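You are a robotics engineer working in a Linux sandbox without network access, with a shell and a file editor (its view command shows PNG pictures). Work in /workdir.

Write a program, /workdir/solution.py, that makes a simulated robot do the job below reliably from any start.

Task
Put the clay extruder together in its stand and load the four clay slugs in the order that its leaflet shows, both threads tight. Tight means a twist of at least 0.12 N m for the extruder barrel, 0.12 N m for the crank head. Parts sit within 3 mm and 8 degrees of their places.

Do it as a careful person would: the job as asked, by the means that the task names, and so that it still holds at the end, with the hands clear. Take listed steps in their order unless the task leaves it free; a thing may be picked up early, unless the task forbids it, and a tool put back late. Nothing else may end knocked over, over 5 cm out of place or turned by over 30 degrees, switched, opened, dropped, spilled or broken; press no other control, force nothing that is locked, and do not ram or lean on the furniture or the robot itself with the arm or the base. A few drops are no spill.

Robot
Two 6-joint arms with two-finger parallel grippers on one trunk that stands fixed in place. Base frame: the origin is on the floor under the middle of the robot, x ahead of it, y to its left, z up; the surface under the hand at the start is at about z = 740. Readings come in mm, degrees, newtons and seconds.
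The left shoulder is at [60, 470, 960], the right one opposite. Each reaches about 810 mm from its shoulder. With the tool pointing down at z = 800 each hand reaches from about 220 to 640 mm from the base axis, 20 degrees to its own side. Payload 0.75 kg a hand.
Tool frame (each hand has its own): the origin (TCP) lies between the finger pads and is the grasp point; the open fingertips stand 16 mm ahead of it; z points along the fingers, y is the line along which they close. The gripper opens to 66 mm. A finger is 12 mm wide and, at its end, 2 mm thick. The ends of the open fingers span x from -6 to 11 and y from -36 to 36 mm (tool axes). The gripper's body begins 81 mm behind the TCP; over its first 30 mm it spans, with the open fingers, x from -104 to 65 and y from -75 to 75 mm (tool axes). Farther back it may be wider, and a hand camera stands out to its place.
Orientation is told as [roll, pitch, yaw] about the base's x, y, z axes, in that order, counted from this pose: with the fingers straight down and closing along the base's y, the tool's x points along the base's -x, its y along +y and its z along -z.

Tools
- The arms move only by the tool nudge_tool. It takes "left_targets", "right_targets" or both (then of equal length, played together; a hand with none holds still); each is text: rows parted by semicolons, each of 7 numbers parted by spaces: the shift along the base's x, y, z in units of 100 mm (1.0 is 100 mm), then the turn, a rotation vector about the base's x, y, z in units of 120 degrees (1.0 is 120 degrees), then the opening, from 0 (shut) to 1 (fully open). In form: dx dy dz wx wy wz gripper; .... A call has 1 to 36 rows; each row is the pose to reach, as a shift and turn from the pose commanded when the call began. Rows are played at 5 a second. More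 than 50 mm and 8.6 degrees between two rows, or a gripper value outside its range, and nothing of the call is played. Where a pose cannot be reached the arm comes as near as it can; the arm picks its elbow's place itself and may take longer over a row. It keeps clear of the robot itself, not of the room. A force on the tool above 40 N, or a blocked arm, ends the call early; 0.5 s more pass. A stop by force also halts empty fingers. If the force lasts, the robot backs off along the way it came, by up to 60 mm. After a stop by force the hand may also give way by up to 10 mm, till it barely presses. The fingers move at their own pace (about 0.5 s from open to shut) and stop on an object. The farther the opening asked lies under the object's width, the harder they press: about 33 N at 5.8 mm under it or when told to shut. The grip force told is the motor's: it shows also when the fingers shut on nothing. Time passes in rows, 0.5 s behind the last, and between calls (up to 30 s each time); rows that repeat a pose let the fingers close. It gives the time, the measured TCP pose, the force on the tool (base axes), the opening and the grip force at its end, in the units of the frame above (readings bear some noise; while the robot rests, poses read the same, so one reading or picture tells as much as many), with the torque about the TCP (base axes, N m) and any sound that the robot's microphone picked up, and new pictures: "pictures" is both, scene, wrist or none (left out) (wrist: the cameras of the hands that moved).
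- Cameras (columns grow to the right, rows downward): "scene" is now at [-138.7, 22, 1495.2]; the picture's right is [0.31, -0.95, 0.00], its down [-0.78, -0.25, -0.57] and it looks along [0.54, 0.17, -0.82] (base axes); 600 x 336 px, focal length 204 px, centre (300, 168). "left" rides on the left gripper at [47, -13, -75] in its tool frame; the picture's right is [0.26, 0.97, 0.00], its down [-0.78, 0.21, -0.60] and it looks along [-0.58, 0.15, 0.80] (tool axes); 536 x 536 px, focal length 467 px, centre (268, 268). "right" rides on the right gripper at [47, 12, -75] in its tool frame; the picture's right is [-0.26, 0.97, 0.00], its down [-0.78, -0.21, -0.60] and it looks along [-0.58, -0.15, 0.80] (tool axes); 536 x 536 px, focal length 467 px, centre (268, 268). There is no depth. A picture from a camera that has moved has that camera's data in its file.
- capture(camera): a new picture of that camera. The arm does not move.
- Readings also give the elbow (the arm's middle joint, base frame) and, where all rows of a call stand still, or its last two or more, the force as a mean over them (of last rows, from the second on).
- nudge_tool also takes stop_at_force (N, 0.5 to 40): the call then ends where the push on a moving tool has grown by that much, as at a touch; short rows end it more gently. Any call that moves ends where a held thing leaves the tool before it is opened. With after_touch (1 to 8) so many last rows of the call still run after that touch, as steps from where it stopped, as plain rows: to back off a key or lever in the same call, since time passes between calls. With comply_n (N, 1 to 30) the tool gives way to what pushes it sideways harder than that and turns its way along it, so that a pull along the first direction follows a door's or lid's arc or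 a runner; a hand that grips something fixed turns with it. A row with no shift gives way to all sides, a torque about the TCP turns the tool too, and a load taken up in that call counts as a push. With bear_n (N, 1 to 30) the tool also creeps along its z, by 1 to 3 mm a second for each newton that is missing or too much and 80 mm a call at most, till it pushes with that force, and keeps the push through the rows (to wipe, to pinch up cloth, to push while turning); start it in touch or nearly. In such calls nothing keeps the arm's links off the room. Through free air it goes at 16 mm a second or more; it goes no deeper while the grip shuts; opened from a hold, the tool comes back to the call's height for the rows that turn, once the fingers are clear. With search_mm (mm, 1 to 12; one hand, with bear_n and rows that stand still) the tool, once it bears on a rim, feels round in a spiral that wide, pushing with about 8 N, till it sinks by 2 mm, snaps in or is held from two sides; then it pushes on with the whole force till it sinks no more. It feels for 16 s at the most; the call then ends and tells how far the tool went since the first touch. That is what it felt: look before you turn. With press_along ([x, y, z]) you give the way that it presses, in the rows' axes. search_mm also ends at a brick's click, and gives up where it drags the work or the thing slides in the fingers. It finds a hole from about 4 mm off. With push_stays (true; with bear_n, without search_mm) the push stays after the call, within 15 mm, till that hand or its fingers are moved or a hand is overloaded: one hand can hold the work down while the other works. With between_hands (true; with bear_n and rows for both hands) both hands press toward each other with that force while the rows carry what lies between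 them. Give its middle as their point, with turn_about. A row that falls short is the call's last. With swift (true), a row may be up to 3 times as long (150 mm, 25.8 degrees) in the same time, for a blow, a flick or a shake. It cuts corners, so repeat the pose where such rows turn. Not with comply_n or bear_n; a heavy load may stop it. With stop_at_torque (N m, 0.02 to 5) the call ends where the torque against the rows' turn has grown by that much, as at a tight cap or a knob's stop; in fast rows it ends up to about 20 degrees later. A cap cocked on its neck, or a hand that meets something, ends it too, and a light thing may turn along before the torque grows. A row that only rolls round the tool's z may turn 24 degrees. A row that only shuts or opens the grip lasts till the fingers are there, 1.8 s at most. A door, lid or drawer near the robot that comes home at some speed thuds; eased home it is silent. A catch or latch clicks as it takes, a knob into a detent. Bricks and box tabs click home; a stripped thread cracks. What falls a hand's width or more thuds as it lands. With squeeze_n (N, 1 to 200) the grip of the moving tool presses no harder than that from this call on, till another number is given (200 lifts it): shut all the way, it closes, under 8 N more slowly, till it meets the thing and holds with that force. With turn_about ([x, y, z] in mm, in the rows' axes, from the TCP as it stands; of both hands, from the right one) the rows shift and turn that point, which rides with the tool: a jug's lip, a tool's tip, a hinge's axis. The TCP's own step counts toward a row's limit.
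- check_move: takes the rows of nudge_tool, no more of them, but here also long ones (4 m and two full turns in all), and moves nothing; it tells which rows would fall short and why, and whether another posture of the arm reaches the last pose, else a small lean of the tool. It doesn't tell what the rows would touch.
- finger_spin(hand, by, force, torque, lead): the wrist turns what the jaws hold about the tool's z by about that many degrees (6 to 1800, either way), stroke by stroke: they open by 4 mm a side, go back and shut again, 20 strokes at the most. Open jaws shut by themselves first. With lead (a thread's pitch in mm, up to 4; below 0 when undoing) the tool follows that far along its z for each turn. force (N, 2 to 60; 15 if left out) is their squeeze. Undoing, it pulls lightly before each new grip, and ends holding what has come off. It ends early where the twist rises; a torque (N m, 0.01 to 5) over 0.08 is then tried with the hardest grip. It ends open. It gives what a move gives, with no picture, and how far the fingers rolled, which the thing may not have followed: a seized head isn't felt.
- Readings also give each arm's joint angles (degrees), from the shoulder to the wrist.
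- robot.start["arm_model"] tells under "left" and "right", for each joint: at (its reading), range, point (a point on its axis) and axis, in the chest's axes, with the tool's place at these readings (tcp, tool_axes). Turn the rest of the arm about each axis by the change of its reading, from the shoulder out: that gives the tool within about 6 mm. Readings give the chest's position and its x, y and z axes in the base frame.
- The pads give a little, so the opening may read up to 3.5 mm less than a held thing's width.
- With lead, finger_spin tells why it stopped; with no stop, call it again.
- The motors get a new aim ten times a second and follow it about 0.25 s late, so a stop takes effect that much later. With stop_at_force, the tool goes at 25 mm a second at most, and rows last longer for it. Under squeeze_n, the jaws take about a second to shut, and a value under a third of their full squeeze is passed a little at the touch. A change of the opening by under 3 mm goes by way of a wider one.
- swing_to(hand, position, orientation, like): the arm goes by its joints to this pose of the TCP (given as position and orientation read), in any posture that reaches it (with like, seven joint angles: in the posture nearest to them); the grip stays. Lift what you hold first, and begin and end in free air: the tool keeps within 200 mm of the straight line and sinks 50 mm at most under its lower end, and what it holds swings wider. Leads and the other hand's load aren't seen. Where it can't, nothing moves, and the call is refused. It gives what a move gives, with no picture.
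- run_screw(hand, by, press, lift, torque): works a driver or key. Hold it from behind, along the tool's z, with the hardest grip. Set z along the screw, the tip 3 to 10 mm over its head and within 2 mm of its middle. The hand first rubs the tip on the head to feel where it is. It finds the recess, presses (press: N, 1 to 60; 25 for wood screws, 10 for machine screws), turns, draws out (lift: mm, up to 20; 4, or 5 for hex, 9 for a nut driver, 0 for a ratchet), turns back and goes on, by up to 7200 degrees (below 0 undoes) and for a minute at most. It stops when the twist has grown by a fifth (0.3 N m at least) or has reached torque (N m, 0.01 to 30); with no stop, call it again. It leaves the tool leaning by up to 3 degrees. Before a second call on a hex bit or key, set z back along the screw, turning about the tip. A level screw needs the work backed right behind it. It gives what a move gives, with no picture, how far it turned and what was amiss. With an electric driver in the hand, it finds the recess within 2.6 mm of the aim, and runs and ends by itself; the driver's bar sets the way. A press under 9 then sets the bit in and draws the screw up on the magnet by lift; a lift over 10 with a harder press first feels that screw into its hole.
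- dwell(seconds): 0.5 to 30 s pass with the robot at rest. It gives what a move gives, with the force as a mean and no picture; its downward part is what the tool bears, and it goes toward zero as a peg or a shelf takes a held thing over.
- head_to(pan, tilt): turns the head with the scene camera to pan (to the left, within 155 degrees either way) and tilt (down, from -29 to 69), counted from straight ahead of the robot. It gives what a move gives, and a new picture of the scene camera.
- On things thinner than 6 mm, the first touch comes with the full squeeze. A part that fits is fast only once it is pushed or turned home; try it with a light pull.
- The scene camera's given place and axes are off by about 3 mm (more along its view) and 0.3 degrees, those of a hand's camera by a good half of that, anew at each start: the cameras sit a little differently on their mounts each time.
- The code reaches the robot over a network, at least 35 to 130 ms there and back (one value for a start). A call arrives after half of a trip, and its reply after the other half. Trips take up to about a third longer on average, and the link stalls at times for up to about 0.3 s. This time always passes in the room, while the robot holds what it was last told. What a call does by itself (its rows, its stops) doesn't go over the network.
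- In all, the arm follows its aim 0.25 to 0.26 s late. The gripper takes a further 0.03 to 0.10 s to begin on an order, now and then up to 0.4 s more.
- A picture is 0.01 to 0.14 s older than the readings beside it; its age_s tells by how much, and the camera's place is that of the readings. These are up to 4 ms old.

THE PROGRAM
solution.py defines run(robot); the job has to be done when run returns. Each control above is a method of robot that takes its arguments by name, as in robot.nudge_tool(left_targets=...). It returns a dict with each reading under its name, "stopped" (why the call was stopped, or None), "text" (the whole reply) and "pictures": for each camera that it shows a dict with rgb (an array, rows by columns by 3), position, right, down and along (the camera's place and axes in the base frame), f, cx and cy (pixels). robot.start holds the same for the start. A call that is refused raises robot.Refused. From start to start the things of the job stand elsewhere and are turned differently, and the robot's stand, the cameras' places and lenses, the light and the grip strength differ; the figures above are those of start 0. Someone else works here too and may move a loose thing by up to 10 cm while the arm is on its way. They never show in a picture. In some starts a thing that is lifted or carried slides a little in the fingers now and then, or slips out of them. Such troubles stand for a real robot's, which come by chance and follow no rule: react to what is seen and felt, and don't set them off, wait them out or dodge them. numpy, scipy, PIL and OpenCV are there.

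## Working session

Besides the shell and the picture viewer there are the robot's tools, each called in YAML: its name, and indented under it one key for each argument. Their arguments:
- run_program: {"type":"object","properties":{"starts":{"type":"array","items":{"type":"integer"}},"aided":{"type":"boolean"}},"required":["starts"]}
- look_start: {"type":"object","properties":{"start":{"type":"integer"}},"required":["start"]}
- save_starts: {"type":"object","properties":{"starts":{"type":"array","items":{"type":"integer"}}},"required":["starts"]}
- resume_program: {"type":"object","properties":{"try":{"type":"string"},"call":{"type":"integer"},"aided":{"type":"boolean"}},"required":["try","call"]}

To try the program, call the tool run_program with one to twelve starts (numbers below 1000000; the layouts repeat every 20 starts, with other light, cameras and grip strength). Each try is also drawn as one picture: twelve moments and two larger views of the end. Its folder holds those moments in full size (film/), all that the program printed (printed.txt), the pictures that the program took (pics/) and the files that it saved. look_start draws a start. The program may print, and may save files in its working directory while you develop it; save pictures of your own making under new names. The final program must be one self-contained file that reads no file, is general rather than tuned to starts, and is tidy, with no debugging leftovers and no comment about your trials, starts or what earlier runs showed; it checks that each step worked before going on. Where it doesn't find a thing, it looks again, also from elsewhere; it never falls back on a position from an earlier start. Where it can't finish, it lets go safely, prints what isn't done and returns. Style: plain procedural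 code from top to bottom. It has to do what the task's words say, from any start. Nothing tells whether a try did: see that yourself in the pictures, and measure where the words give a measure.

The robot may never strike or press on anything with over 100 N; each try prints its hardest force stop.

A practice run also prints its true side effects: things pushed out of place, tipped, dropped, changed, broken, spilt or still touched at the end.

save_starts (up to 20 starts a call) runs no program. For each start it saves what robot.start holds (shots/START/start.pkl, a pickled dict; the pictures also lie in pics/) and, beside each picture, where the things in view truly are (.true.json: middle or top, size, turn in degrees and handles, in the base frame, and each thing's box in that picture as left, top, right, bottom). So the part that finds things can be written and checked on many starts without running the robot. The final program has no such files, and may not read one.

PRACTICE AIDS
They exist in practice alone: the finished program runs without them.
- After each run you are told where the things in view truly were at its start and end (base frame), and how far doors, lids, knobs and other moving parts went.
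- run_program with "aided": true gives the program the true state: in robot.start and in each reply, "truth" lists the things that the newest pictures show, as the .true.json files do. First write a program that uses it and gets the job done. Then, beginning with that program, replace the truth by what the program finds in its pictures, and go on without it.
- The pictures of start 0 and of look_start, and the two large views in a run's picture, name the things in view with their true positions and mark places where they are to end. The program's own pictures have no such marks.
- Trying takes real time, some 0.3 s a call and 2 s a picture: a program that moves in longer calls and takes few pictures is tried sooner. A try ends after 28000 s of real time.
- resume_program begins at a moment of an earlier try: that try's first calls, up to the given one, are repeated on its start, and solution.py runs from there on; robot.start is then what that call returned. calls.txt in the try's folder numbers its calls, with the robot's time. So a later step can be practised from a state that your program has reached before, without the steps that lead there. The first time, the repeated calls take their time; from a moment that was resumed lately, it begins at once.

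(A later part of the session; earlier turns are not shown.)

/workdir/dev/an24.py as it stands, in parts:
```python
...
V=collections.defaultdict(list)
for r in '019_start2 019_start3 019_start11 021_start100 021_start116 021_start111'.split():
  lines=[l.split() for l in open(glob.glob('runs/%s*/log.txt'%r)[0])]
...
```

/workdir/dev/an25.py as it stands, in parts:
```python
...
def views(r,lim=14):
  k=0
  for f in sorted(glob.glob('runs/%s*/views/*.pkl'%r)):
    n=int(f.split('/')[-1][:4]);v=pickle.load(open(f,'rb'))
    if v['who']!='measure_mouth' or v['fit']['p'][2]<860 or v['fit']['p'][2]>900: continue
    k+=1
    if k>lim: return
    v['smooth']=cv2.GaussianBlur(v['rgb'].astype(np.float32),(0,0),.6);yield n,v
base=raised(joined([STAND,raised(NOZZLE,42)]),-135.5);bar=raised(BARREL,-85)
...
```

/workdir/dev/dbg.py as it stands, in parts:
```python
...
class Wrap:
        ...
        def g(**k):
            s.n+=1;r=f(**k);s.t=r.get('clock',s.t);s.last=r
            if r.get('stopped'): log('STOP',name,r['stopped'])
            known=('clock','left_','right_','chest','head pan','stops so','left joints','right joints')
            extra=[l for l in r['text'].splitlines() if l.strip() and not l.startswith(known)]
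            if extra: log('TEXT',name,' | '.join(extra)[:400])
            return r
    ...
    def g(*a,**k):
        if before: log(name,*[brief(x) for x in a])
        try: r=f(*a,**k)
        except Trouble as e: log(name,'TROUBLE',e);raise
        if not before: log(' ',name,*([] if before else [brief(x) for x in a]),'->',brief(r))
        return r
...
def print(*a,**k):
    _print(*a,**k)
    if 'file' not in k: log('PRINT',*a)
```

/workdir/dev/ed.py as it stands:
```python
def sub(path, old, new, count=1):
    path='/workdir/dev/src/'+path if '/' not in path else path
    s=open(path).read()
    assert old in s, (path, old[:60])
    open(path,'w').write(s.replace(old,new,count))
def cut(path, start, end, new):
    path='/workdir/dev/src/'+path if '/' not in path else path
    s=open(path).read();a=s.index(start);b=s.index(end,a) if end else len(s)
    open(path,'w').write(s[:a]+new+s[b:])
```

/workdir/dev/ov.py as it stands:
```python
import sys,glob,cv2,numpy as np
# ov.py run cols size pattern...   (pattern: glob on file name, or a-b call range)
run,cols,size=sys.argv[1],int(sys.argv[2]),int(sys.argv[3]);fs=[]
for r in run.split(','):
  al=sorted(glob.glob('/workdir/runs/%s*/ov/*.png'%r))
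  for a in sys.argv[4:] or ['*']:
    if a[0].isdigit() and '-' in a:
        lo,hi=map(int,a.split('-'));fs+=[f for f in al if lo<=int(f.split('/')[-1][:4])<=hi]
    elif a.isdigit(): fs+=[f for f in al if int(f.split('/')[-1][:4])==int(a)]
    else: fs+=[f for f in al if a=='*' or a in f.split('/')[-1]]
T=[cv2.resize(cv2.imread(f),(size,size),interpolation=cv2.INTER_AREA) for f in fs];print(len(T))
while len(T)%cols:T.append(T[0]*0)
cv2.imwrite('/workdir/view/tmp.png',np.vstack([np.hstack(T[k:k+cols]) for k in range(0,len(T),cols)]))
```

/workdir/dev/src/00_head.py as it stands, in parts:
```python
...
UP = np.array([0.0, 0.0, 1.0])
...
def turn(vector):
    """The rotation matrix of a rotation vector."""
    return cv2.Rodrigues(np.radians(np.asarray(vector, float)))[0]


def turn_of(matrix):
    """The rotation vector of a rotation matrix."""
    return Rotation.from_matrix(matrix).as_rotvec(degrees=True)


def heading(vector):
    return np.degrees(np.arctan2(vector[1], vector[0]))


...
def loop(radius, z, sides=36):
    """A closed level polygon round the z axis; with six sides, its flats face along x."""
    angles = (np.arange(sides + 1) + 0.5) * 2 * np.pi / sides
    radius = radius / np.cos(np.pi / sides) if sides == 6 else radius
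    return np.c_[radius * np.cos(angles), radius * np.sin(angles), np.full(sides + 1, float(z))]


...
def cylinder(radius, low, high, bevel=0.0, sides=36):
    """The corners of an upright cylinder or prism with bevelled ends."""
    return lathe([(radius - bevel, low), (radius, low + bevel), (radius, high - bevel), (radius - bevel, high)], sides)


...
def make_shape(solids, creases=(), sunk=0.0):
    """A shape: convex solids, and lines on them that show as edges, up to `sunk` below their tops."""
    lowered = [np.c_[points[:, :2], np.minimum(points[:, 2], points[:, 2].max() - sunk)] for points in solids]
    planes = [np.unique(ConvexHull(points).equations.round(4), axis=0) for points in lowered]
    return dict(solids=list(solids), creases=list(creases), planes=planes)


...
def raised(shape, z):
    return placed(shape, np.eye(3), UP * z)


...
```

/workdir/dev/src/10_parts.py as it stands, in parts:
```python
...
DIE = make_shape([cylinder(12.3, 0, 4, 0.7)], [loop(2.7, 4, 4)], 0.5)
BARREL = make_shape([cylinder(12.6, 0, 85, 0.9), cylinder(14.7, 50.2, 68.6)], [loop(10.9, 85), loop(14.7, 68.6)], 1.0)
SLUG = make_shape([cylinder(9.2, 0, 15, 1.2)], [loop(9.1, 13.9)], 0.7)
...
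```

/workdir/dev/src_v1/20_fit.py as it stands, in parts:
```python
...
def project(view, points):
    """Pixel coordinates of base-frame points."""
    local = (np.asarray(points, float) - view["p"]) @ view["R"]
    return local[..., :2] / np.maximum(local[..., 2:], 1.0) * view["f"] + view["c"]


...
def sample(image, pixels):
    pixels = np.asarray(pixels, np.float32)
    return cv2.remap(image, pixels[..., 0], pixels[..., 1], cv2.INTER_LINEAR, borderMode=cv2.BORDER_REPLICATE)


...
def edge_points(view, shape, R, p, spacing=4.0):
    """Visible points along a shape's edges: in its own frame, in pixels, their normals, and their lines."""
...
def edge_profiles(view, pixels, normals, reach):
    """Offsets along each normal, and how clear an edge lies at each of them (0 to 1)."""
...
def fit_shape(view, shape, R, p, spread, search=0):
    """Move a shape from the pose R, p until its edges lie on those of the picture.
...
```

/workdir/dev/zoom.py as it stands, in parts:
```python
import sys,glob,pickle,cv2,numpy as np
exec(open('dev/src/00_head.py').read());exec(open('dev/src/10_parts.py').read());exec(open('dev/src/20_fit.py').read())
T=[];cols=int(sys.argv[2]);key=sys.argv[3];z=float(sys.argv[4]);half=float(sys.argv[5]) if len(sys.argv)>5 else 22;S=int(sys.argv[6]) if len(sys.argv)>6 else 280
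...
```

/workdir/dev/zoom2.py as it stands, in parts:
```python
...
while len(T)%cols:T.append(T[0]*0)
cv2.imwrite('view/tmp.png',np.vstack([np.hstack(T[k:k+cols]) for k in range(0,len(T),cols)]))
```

```bash
cd /workdir && cat > dev/an26.py <<'EOF'
import sys;sys.path.insert(0,'dev')
from an25 import *
T=[]
for r in ['021_start100','021_start116','021_start111']:
  k=0
  for n,v in views(r):
    w=v['fit'];d=v['p']-w['p'];el=np.degrees(np.arctan2(d[2],np.hypot(*d[:2])))
    b=fit_shape(v,dict(base,planes=base['planes']+bar['planes']),w['R'],w['p'],[3,3,3,1,1,1.5])
    if el>85:
        ring=make_shape([cylinder(1,-50,-49)],[loop(10.9,0),loop(12,0)])
        c=fit_shape(v,ring,b['R'],b['p'],[2,2,0,0,0,0])
        rs=np.arange(9,17.5,.1);prof=np.array([np.median(sample(v['smooth'],project(v,loop(x,0,90)@c['R'].T+c['p'])[None])[0].mean(1)) for x in rs]);g=np.gradient(prof)
        pk=[('%.2f(%+.0f)'%(rs[i]+.05*(abs(g[i-1])-abs(g[i+1]))/(abs(g[i-1])-2*abs(g[i])+abs(g[i+1])),g[i]*10)) for i in range(1,len(g)-1) if abs(g[i])>1.0 and abs(g[i])>=abs(g[i-1]) and abs(g[i])>abs(g[i+1])]
        print(r[-8:],n,'h %.1f'%(v['p']-b['p'])[2],(c['p']-b['p'])[:2],*pk)
    elif k<2 and b['count']>150:
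        k+=1;q=fit_shape(v,bar,b['R'],b['p'],[5,5,0,3,3,0]);pts,px,_,_=edge_points(v,bar,q['R'],q['p'],6);c=project(v,q['p']-UP*12);S=460;h=26*v['f']/np.linalg.norm(d);s=-S/(2*h)
        M=np.array([[s,0,S/2-c[0]*s],[0,s,S/2-c[1]*s]]);o=cv2.warpAffine((255*(v['rgb'][...,::-1]/255.)**.6).astype(np.uint8),M,(S,S),flags=cv2.INTER_CUBIC)
        for u in px: cv2.circle(o,tuple(int(x) for x in M@np.r_[u,1]*8),10,(0,0,255),-1,cv2.LINE_AA,3)
        T.append(o)
cv2.imwrite('view/tmp.png',np.vstack([np.hstack(T[:3]),np.hstack(T[3:6])]))
EOF
python3 dev/an26.py
```

```text
start100 308 h 143.4 [ 0.1  0.3] 10.95(+17) 11.64(+120) 11.91(-70) 12.18(+29) 12.47(-92) 13.21(+24) 13.51(-15) 13.80(-27) 14.47(+13)
start100 325 h 142.6 [-0.0  0.1] 9.61(+19) 10.68(+29) 11.24(+181) 11.55(+152) 11.86(-106) 12.29(+52) 12.62(-161) 13.33(-34) 13.54(-40) 13.84(+26)
start100 348 h 141.8 [ 1.6 -1.2] 9.18(-24) 9.95(-14) 10.10(-22) 10.61(-25) 10.78(+33) 11.08(-85) 11.32(+93) 11.93(-44) 12.19(-73) 12.49(-41) 12.78(-17) 13.47(-24) 14.11(+25) 14.32(+37)
start100 365 h 139.7 [ 0.4 -0.6] 11.18(+14) 11.85(+89) 12.37(-48) 12.91(+26) 13.34(-19) 13.58(-34) 16.89(+11)
start100 386 h 142.1 [-0.1  0.1] 10.50(+16) 11.25(+182) 11.86(-86) 12.30(+46) 12.55(-129) 13.28(-22) 13.55(-34) 13.94(+17) 14.31(+14) 14.62(+13)
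start100 431 h 140.4 [ 0.5 -1.8] 11.85(+123) 12.67(-35) 13.06(-20) 13.31(+11) 13.49(+10) 13.95(+13)
start100 446 h 134.1 [-0.4  0.1] 9.44(+38) 9.76(+21) 10.89(+15) 11.26(+16) 11.61(+14) 12.39(+51) 12.91(+38) 13.82(-18) 14.28(-23) 14.63(-22) 16.74(+10)
start116 317 h 140.9 [-0.1 -0.4] 9.20(+14) 9.45(+12) 10.35(+17) 11.24(+232) 11.74(-62) 12.13(-26) 12.48(-64) 12.89(-10) 13.10(+24) 13.31(-20) 13.63(-21) 14.38(+23) 14.92(-11) 16.19(+16)
start116 342 h 144.6 [ 0.1 -0.8] 10.47(+23) 11.18(+247) 11.95(-63) 12.59(-64) 13.01(-34) 13.25(-22) 13.79(+40) 14.04(+35) 14.47(-19) 15.19(+14) 15.99(-11) 16.32(+11)
start116 370 h 140.4 [ 0.2 -0.0] 9.49(+14) 10.25(+20) 10.57(+21) 11.07(+198) 11.51(-38) 11.84(-43) 12.08(-51) 12.26(-35) 12.50(+22) 12.73(+11) 13.31(-10) 14.16(-24) 14.47(+35) 14.79(+29) 14.98(+18) 15.20(-27) 15.51(-14) 15.89(+15) 16.67(+10)
start116 440 h 143.3 [ 1.2 -1.4] 11.63(+118) 11.95(+183) 12.67(-42) 13.17(-31) 13.36(-19) 14.19(+50) 15.33(-21) 15.96(+12) 16.27(-10)
start116 454 h 140.6 [-0.0  0.2] 9.31(+48) 9.69(+48) 10.03(+17) 11.21(+76) 11.56(-54) 11.83(+41) 12.39(+73) 12.75(+56) 13.08(-26) 13.57(-18) 14.06(-33) 14.39(-29) 15.12(+15)
start116 476 h 157.9 [ 2.4  1.0] 9.20(-10) 9.57(-13) 9.81(+14) 10.19(-53) 10.52(+31) 10.97(-16) 12.04(+47) 12.57(+48) 12.90(+40) 13.29(+39) 13.49(-34) 13.90(-16) 14.16(-11) 14.53(-26) 14.79(-44) 15.12(+22) 15.66(+21) 16.20(-14) 16.99(+11)
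start111 1135 h 144.2 [-0.5  0.5] 11.41(+136) 11.57(+141) 11.84(-117) 12.09(-72) 12.42(-63) 12.88(-14) 13.72(-41) 14.14(+12) 14.40(+31) 14.69(+31) 16.99(-12)
start111 1152 h 140.2 [-0.1  0.6] 10.30(-17) 10.50(+11) 10.80(+16) 11.35(+165) 11.85(-124) 12.36(-59) 12.77(-15) 13.50(-20) 13.74(-23) 13.93(-33) 14.27(+32) 14.56(+38) 16.85(-12)
start111 1170 h 144.9 [-0.9  0.0] 9.69(-11) 9.96(-18) 10.29(-19) 10.57(+51) 11.03(+44) 11.52(+159) 11.93(-133) 12.42(-67) 12.81(-67) 13.06(-32) 13.39(-15) 13.98(+30)
start111 1187 h 142.1 [-0.7  0.7] 9.11(-28) 9.74(-29) 10.30(-22) 10.50(+31) 11.31(+238) 11.92(-133) 12.49(-77) 12.76(-60) 13.07(-19) 13.43(-27) 13.61(-39) 13.95(+22) 14.20(+29) 17.12(+10)
start111 1206 h 148.5 [-0.3  0.3] 9.39(-27) 9.70(-26) 10.18(-26) 10.72(+75) 11.31(+39) 11.58(+58) 12.07(+83) 12.42(-104) 13.06(-52) 13.55(-22) 14.51(+50)
start111 1224 h 146.3 [ 0.0 -0.0] 9.36(-19) 10.14(-52) 10.42(+87) 10.78(+75) 11.18(+56) 11.49(+110) 12.01(+145) 12.48(-140) 12.94(-52) 13.33(-44) 14.20(+58) 15.67(+10)
start111 1243 h 146.1 [-0.7 -0.0] 9.12(-33) 9.65(-16) 10.03(-75) 10.39(+83) 11.29(+246) 11.85(-116) 11.97(-129) 12.60(-64) 13.09(-22) 13.60(-36) 13.86(-29) 14.26(+44) 14.67(+13) 14.88(+10) 16.15(-11) 16.68(-15) 17.20(+12)
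```

View /workdir/view/tmp.png

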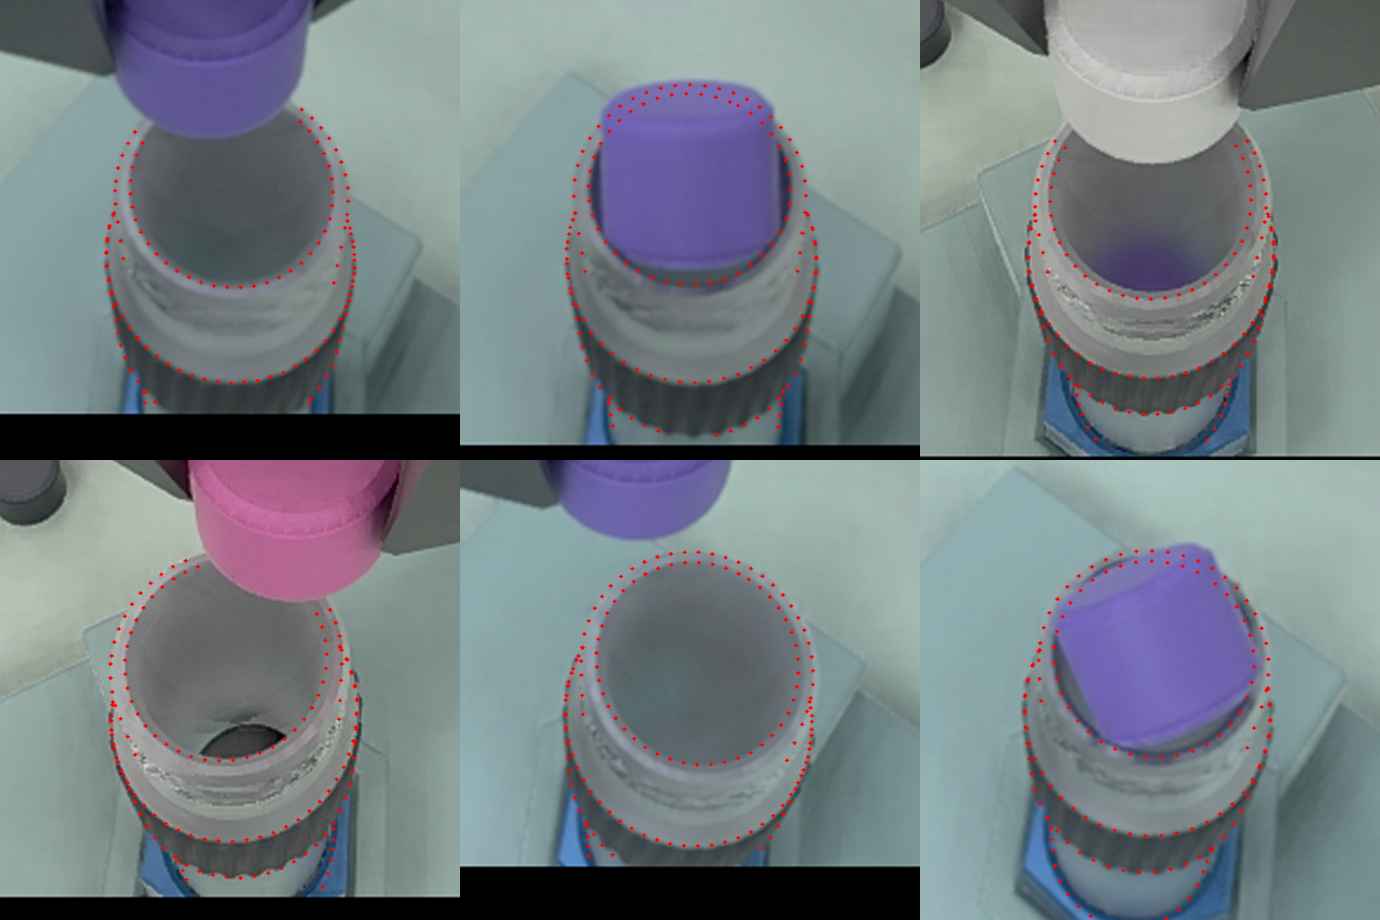

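```bash
cd /workdir && cat > dev/an27.py <<'EOF'
import sys;sys.path.insert(0,'dev')
from an25 import *
V=[]
for r in ['021_start100','021_start116','021_start111','019_start2','019_start3','019_start11']:
  for n,v in views(r,8 if '111' in r else 14):
    w=v['fit'];d=v['p']-w['p'];el=np.degrees(np.arctan2(d[2],np.hypot(*d[:2])))
    b=fit_shape(v,dict(base,planes=base['planes']+bar['planes']),w['R'],w['p'],[3,3,3,1,1,1.5])
    if el<85 and b['count']>150: V.append((v,b))
print(len(V))
def resid(v,sh,q):
    pts,px,n,o=edge_points(v,sh,q['R'],q['p']);off,cl=edge_profiles(v,px,n,3);w=cl*np.exp(-.5*(off/1.)**2);k=w.argmax(1);return off[np.arange(len(k)),k],cl[np.arange(len(k)),k]>.15
for ri,bv,rr,z0,z1 in [(10.9,.9,14.7,50.2,68.6),(11.2,.7,14.7,50.2,68.6),(11.2,.7,14.9,50.2,68.6),(11.2,.7,14.9,50.2,68.0),(11.2,.7,14.9,50.2,69.2),(11.2,.7,14.9,51,68.6),(11.2,.7,15,50.2,68.6),(11.3,.7,15,51,69)]:
    sh=raised(make_shape([cylinder(12.6,0,85,bv),cylinder(rr,z0,z1)],[loop(ri,85),loop(rr,z1)],1.),-85);o=[];E=[]
    for v,b in V:
        q=fit_shape(v,sh,b['R'],b['p'],[5,5,5,3,3,0]);q=fit_shape(v,sh,q['R'],q['p'],[5,5,5,3,3,0]);d=q['p']-b['p'];a=turn(UP*heading(b['p']-v['p'])).T
        o.append([*(a@d),(a@turn_of(q['R']@b['R'].T))[1],10*q['share']]);e,ok=resid(v,sh,q);E.append(np.minimum(abs(e[ok]),1.5).mean())
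    print(ri,bv,rr,z0,z1,'away,side,z,lean,share',np.median(o,0),np.std(o,0),'%.3f'%np.mean(E))
EOF
python3 dev/an27.py
```

```text
18
10.9 0.9 14.7 50.2 68.6 away,side,z,lean,share [-1.0  0.1  3.3  0.1  8.5] [ 0.9  0.7  1.9  0.7  0.7] 0.530
11.2 0.7 14.7 50.2 68.6 away,side,z,lean,share [-0.5 -0.0  2.0  0.9  8.3] [ 0.8  0.6  1.6  0.8  0.6] 0.611
11.2 0.7 14.9 50.2 68.6 away,side,z,lean,share [-0.1  0.1  0.4  0.8  8.3] [ 0.8  0.6  1.7  0.7  0.6] 0.588
11.2 0.7 14.9 50.2 68.0 away,side,z,lean,share [ 0.1  0.1  0.2  0.7  8.3] [ 0.7  0.7  1.7  0.6  0.5] 0.602
11.2 0.7 14.9 50.2 69.2 away,side,z,lean,share [-0.2  0.1  0.7  0.9  8.3] [ 0.8  0.6  1.5  0.8  0.6] 0.589
11.2 0.7 14.9 51 68.6 away,side,z,lean,share [-0.1  0.1  0.7  0.9  8.4] [ 0.8  0.6  1.6  0.6  0.6] 0.593
11.2 0.7 15 50.2 68.6 away,side,z,lean,share [ 0.3  0.1 -0.5  0.6  8.4] [ 0.7  0.7  1.8  0.7  0.5] 0.584
11.3 0.7 15 51 69 away,side,z,lean,share [ 0.3  0.0 -0.5  1.1  8.3] [ 0.7  0.6  1.6  0.6  0.6] 0.598
```

```bash
cd /workdir && python3 - <<'EOF'
import sys;sys.path.insert(0,'/workdir/dev')
from ed import *
cut('10_parts.py','BARREL = make_shape','SLUG =','''BARREL = make_shape([cylinder(12.6, 0, 85, 0.7), cylinder(14.9, 50.2, 68.6)], [loop(11.2, 85), loop(14.9, 68.6)], 1.0)
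''')
EOF
python3 dev/an23.py 019_start2 019_start3 019_start11 021_start100 021_start116 021_start111 021_start105 | grep -v '^ '; python3 dev/an22.py 019_start2 019_start3 019_start11 | grep 'barrel side\|crank side\|nozzle side  0' | sort -k2,3; awk '$1>=370 && $1<=412' runs/021_start116/log.txt | cut -c1-200 | grep -v 'travel\|rise\|fingers'; python3 dev/ov.py 021_start116 6 230 372-412
```

```text
nozzle 18 scale median 0.990
die 18 scale median 1.001
barrel 18 scale median 1.001
slug 49 scale median 0.997
piston 10 scale median 1.000
crank 10 scale median 0.990
019_start2   barrel side  0.83 0.90 171 [-0.  -0.1  5.4] 0.5
019_start2   barrel side  0.86 0.87 166 [-0.1  0.   0.1] 0.2
019_start3   barrel side  0.89 0.92 169 [ 0.  -0.   4.9] 0.4
019_start3   barrel side  0.89 0.95 170 [-0.  -0.   0.7] 0.5
019_start2   crank side   0.84 0.92 206 [ 0.  -0.1  3.9] 0.4
019_start2   crank side   0.86 0.95 193 [ 0.  -0.1 -0.6] 0.3
019_start3   crank side   0.89 0.93 219 [ 0.  -0.   3.9] 0.2
019_start3   crank side   0.91 0.95 255 [ 0.1  0.1 -0.6] 0.3
019_start2   nozzle side  0.86 0.89 128 [-0.   0.1  0.7] 1.0
019_start3   nozzle side  0.94 0.94 124 [-0.   0.   0.2] 0.1
019_start11  barrel side  0.84 0.89 168 [-0.   0.  -0.4] 0.1
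019_start11  barrel side  0.85 0.85 168 [-0.   0.   5.1] 0.1
019_start11  nozzle side  0.87 0.86 125 [ 0.1 -0.1  0.3] 1.0
 370  781.2   fit measure_mouth share 0.92 n 669 p [478.   83.9 874.9] r [-0.  -0.  -0.3] sd [0.1 0.1 0.2 0.  0.  0.1] from [479.4  84.3 876. ]
 370  781.2   measure_mouth   -> (R[-0.  -0.  -0.7] [478.3  83.8 875.2])
 370  781.2   rings 0.63 101111112346563344443222443321111111111111
 370  781.2 CHECKPOINT black
 372  790.5 locate   black
 372  790.5 look_at  left [454.  404.  747.5]
 374  794.8   fit fit_part share 0.36 n 48 p [401.4 331.  740. ] r [-0. -0. -0.] sd [0.8 0.6 2.3 0.5 0.5 0. ] from [394. 342. 740.]
 374  794.8   fit fit_part share 0.75 n 54 p [454.  417.9 739.7] r [0. 0. 0.] sd [1.2 0.3 2.  0.5 0.5 0. ] from [428. 414. 740.]
 374  794.8   fit fit_part share 0.53 n 40 p [643.  231.7 742. ] r [-0.  0.  0.] sd [3.2 1.7 2.2 0.5 0.5 0. ] from [642. 228. 740.]
 374  794.8   recognise   black -> (R[0. 0. 0.] [454.  417.9 739.7])
 374  794.8   plan  black -> {score=-2.66 comfort=-0.66 arm=left tilt=16 pick_yaw=2.46 put_yaw=-42.61}
 374  794.8 pick  left black 2.46 16
 376  804.1   fit fit_part share 0.39 n 118 p [458.8 418.7 735.8] r [-0.  0. -0.] sd [0.5 0.2 0.6 0.5 0.5 0. ] from [454.  417.9 739.7]
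 376  804.1 pick TROUBLE the black is no longer where it was
 376  804.1 PRINT black: the black is no longer where it was
 376  804.1 recover 
 381  813.7 locate   black
 381  813.7 look_at  left [472.  402.  747.5]
 383  818.3   fit fit_part share 0.36 n 56 p [469.  383.4 740.9] r [0. 0. 0.] sd [1.3 0.3 2.2 0.5 0.5 0. ] from [450. 386. 740.]
 383  818.3   fit fit_part share 0.38 n 53 p [488.5 383.2 739.7] r [ 0.  0. -0.] sd [1.6 0.3 2.3 0.5 0.5 0. ] from [484. 386. 740.]
 383  818.3   fit fit_part share 0.47 n 42 p [424.7 323.7 739.7] r [0.1 0.  0. ] sd [0.8 0.6 2.3 0.5 0.5 0. ] from [424. 330. 740.]
 383  818.3   recognise   black -> None
 383  818.3 look_at  left [454.  417.9 747.2]
 385  821.6   fit fit_part share 0.34 n 47 p [400.4 334.1 740. ] r [-0.  0.  0.] sd [0.8 0.7 2.3 0.5 0.5 0. ] from [390. 344. 740.]
 385  821.6   fit fit_part share 0.49 n 56 p [449.3 396.3 740.8] r [-0.  0.  0.] sd [1.2 0.2 2.1 0.5 0.5 0. ] from [428. 396. 740.]
 385  821.6   fit fit_part share 0.68 n 61 p [397.6 294.8 738.9] r [ 0.   0.1 -0. ] sd [0.6 0.9 1.8 0.5 0.5 0. ] from [400. 298. 740.]
 385  821.6   recognise   black -> (R[ 0.   0.1 -0. ] [397.6 294.8 738.9])
 385  821.6 look_at  left [397.6 294.8 746.4]
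 387  825.9   fit fit_part share 0.70 n 56 p [380.1 321.  738.6] r [-0.   0.1  0. ] sd [1.1 0.4 2.  0.5 0.5 0. ] from [382. 322. 740.]
 387  825.9   fit fit_part share 0.47 n 43 p [494.9 417.1 739.7] r [-0. -0. -0.] sd [2.3 1.3 2.2 0.5 0.5 0. ] from [496. 418. 740.]
 387  825.9   fit fit_part share 0.52 n 45 p [469.1 377.6 740.4] r [-0. -0.  0.] sd [2.  1.  2.2 0.5 0.5 0. ] from [456. 368. 740.]
 387  825.9   recognise   black -> (R[-0.   0.1  0. ] [380.1 321.  738.6])
 387  825.9   plan  black -> {score=8.94 comfort=9.44 arm=left tilt=4 pick_yaw=25.03 put_yaw=-42.61}
 387  825.9 pick  left black 25.03 4
 389  832.5   fit fit_part share 0.47 n 122 p [384.7 322.9 737.9] r [-0.1 -0.  -0. ] sd [0.3 0.2 0.6 0.4 0.5 0. ] from [380.1 321.  738.6]
 389  832.5 pick TROUBLE the black is no longer where it was
 389  832.5 PRINT black: the black is no longer where it was
 389  832.5 recover 
 394  842.0 locate   black
 394  842.0 look_at  left [472.  404.  747.5]
 396  846.1   fit fit_part share 0.34 n 59 p [446.8 382.7 739.5] r [-0.  0.  0.] sd [1.1 0.2 2.2 0.5 0.5 0. ] from [450. 384. 740.]
 396  846.1   fit fit_part share 0.45 n 65 p [413.1 396.3 740.3] r [0. 0. 0.] sd [0.7 0.2 2.2 0.5 0.5 0. ] from [420. 394. 740.]
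 396  846.1   fit fit_part share 0.53 n 60 p [437.5 417.7 740.3] r [0. 0. 0.] sd [1.  0.3 2.1 0.5 0.5 0. ] from [422. 414. 740.]
 396  846.1   recognise   black -> None
 396  846.1 look_at  left [380.1 321.  746.1]
 398  850.2   fit fit_part share 0.97 n 35 p [583.5  97.9 739.7] r [ 0.  0. -0.] sd [3.1 2.3 2.1 0.5 0.5 0. ] from [574. 104. 740.]
 398  850.2   fit fit_part share 0.52 n 54 p [384.7 297.6 740.5] r [ 0. -0. -0.] sd [1.4 0.6 2.2 0.5 0.5 0. ] from [388. 294. 740.]
 398  850.2   fit fit_part share 0.41 n 45 p [459.3 342.9 739.6] r [-0. -0. -0.] sd [2.2 0.5 2.3 0.5 0.5 0. ] from [464. 342. 740.]
 398  850.2   recognise   black -> (R[ 0.  0. -0.] [583.5  97.9 739.7])
 398  850.2 look_at  left [583.5  97.9 747.2]
 400  855.6   fit fit_part share 1.00 n 54 p [585.6  94.4 736.9] r [0. 0. 0.] sd [0.9 0.8 1.9 0.5 0.5 0. ] from [580.  98. 740.]
 400  855.6   fit fit_part share 0.48 n 43 p [494.9  82.1 740.1] r [-0.   0.1 -0. ] sd [0.3 1.  2.3 0.5 0.5 0. ] from [496.  94. 740.]
 400  855.6   fit fit_part share 0.34 n 39 p [523.7  37.7 740.1] r [ 0. -0. -0.] sd [0.6 1.6 2.4 0.5 0.5 0. ] from [520.  58. 740.]
 400  855.6   recognise   black -> (R[0. 0. 0.] [585.6  94.4 736.9])
 400  855.6   plan  black -> {score=-1.75 comfort=1.25 arm=left tilt=24 pick_yaw=-75.56 put_yaw=-42.61}
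 400  855.6 pick  left black -75.56 24
 402  862.7   fit fit_part share 0.02 n 131 p [577.3 101.5 735.6] r [0. 0. 0.] sd [0.4 1.  1.2 0.5 0.5 0. ] from [585.6  94.4 736.9]
 402  862.7 pick TROUBLE the black is no longer where it was
 402  862.7 PRINT black: the black is no longer where it was
 402  862.7 recover 
 407  874.4 locate   black
 407  874.4 look_at  left [552.   32.  747.5]
 409  880.5   fit fit_part share 0.55 n 39 p [469.  -13.7 739.9] r [ 0. -0.  0.] sd [0.5 2.1 2.2 0.5 0.5 0. ] from [476.  12. 740.]
 409  880.5   fit fit_part share 1.00 n 53 p [564.8  29.6 737. ] r [0.1 0.  0. ] sd [0.6 1.4 1.8 0.5 0.5 0. ] from [562.  38. 740.]
 409  880.5   fit fit_part share 0.77 n 48 p [466.5 -56.1 738.6] r [-0.  0. -0.] sd [0.4 2.3 2.  0.5 0.5 0. ] from [464. -58. 740.]
 409  880.5   recognise   black -> (R[0.1 0.  0. ] [564.8  29.6 737. ])
 409  880.5   plan  black -> {score=-3.97 comfort=-0.47 arm=left tilt=28 pick_yaw=-11.11 put_yaw=-42.61}
 409  880.5 pick  left black -11.11 28
 411  890.8   fit fit_part share 1.00 n 117 p [568.5  33.6 739.2] r [ 0.   0.3 -0. ] sd [0.4 0.1 0.3 0.4 0.4 0. ] from [564.8  29.6 737. ]
28
```

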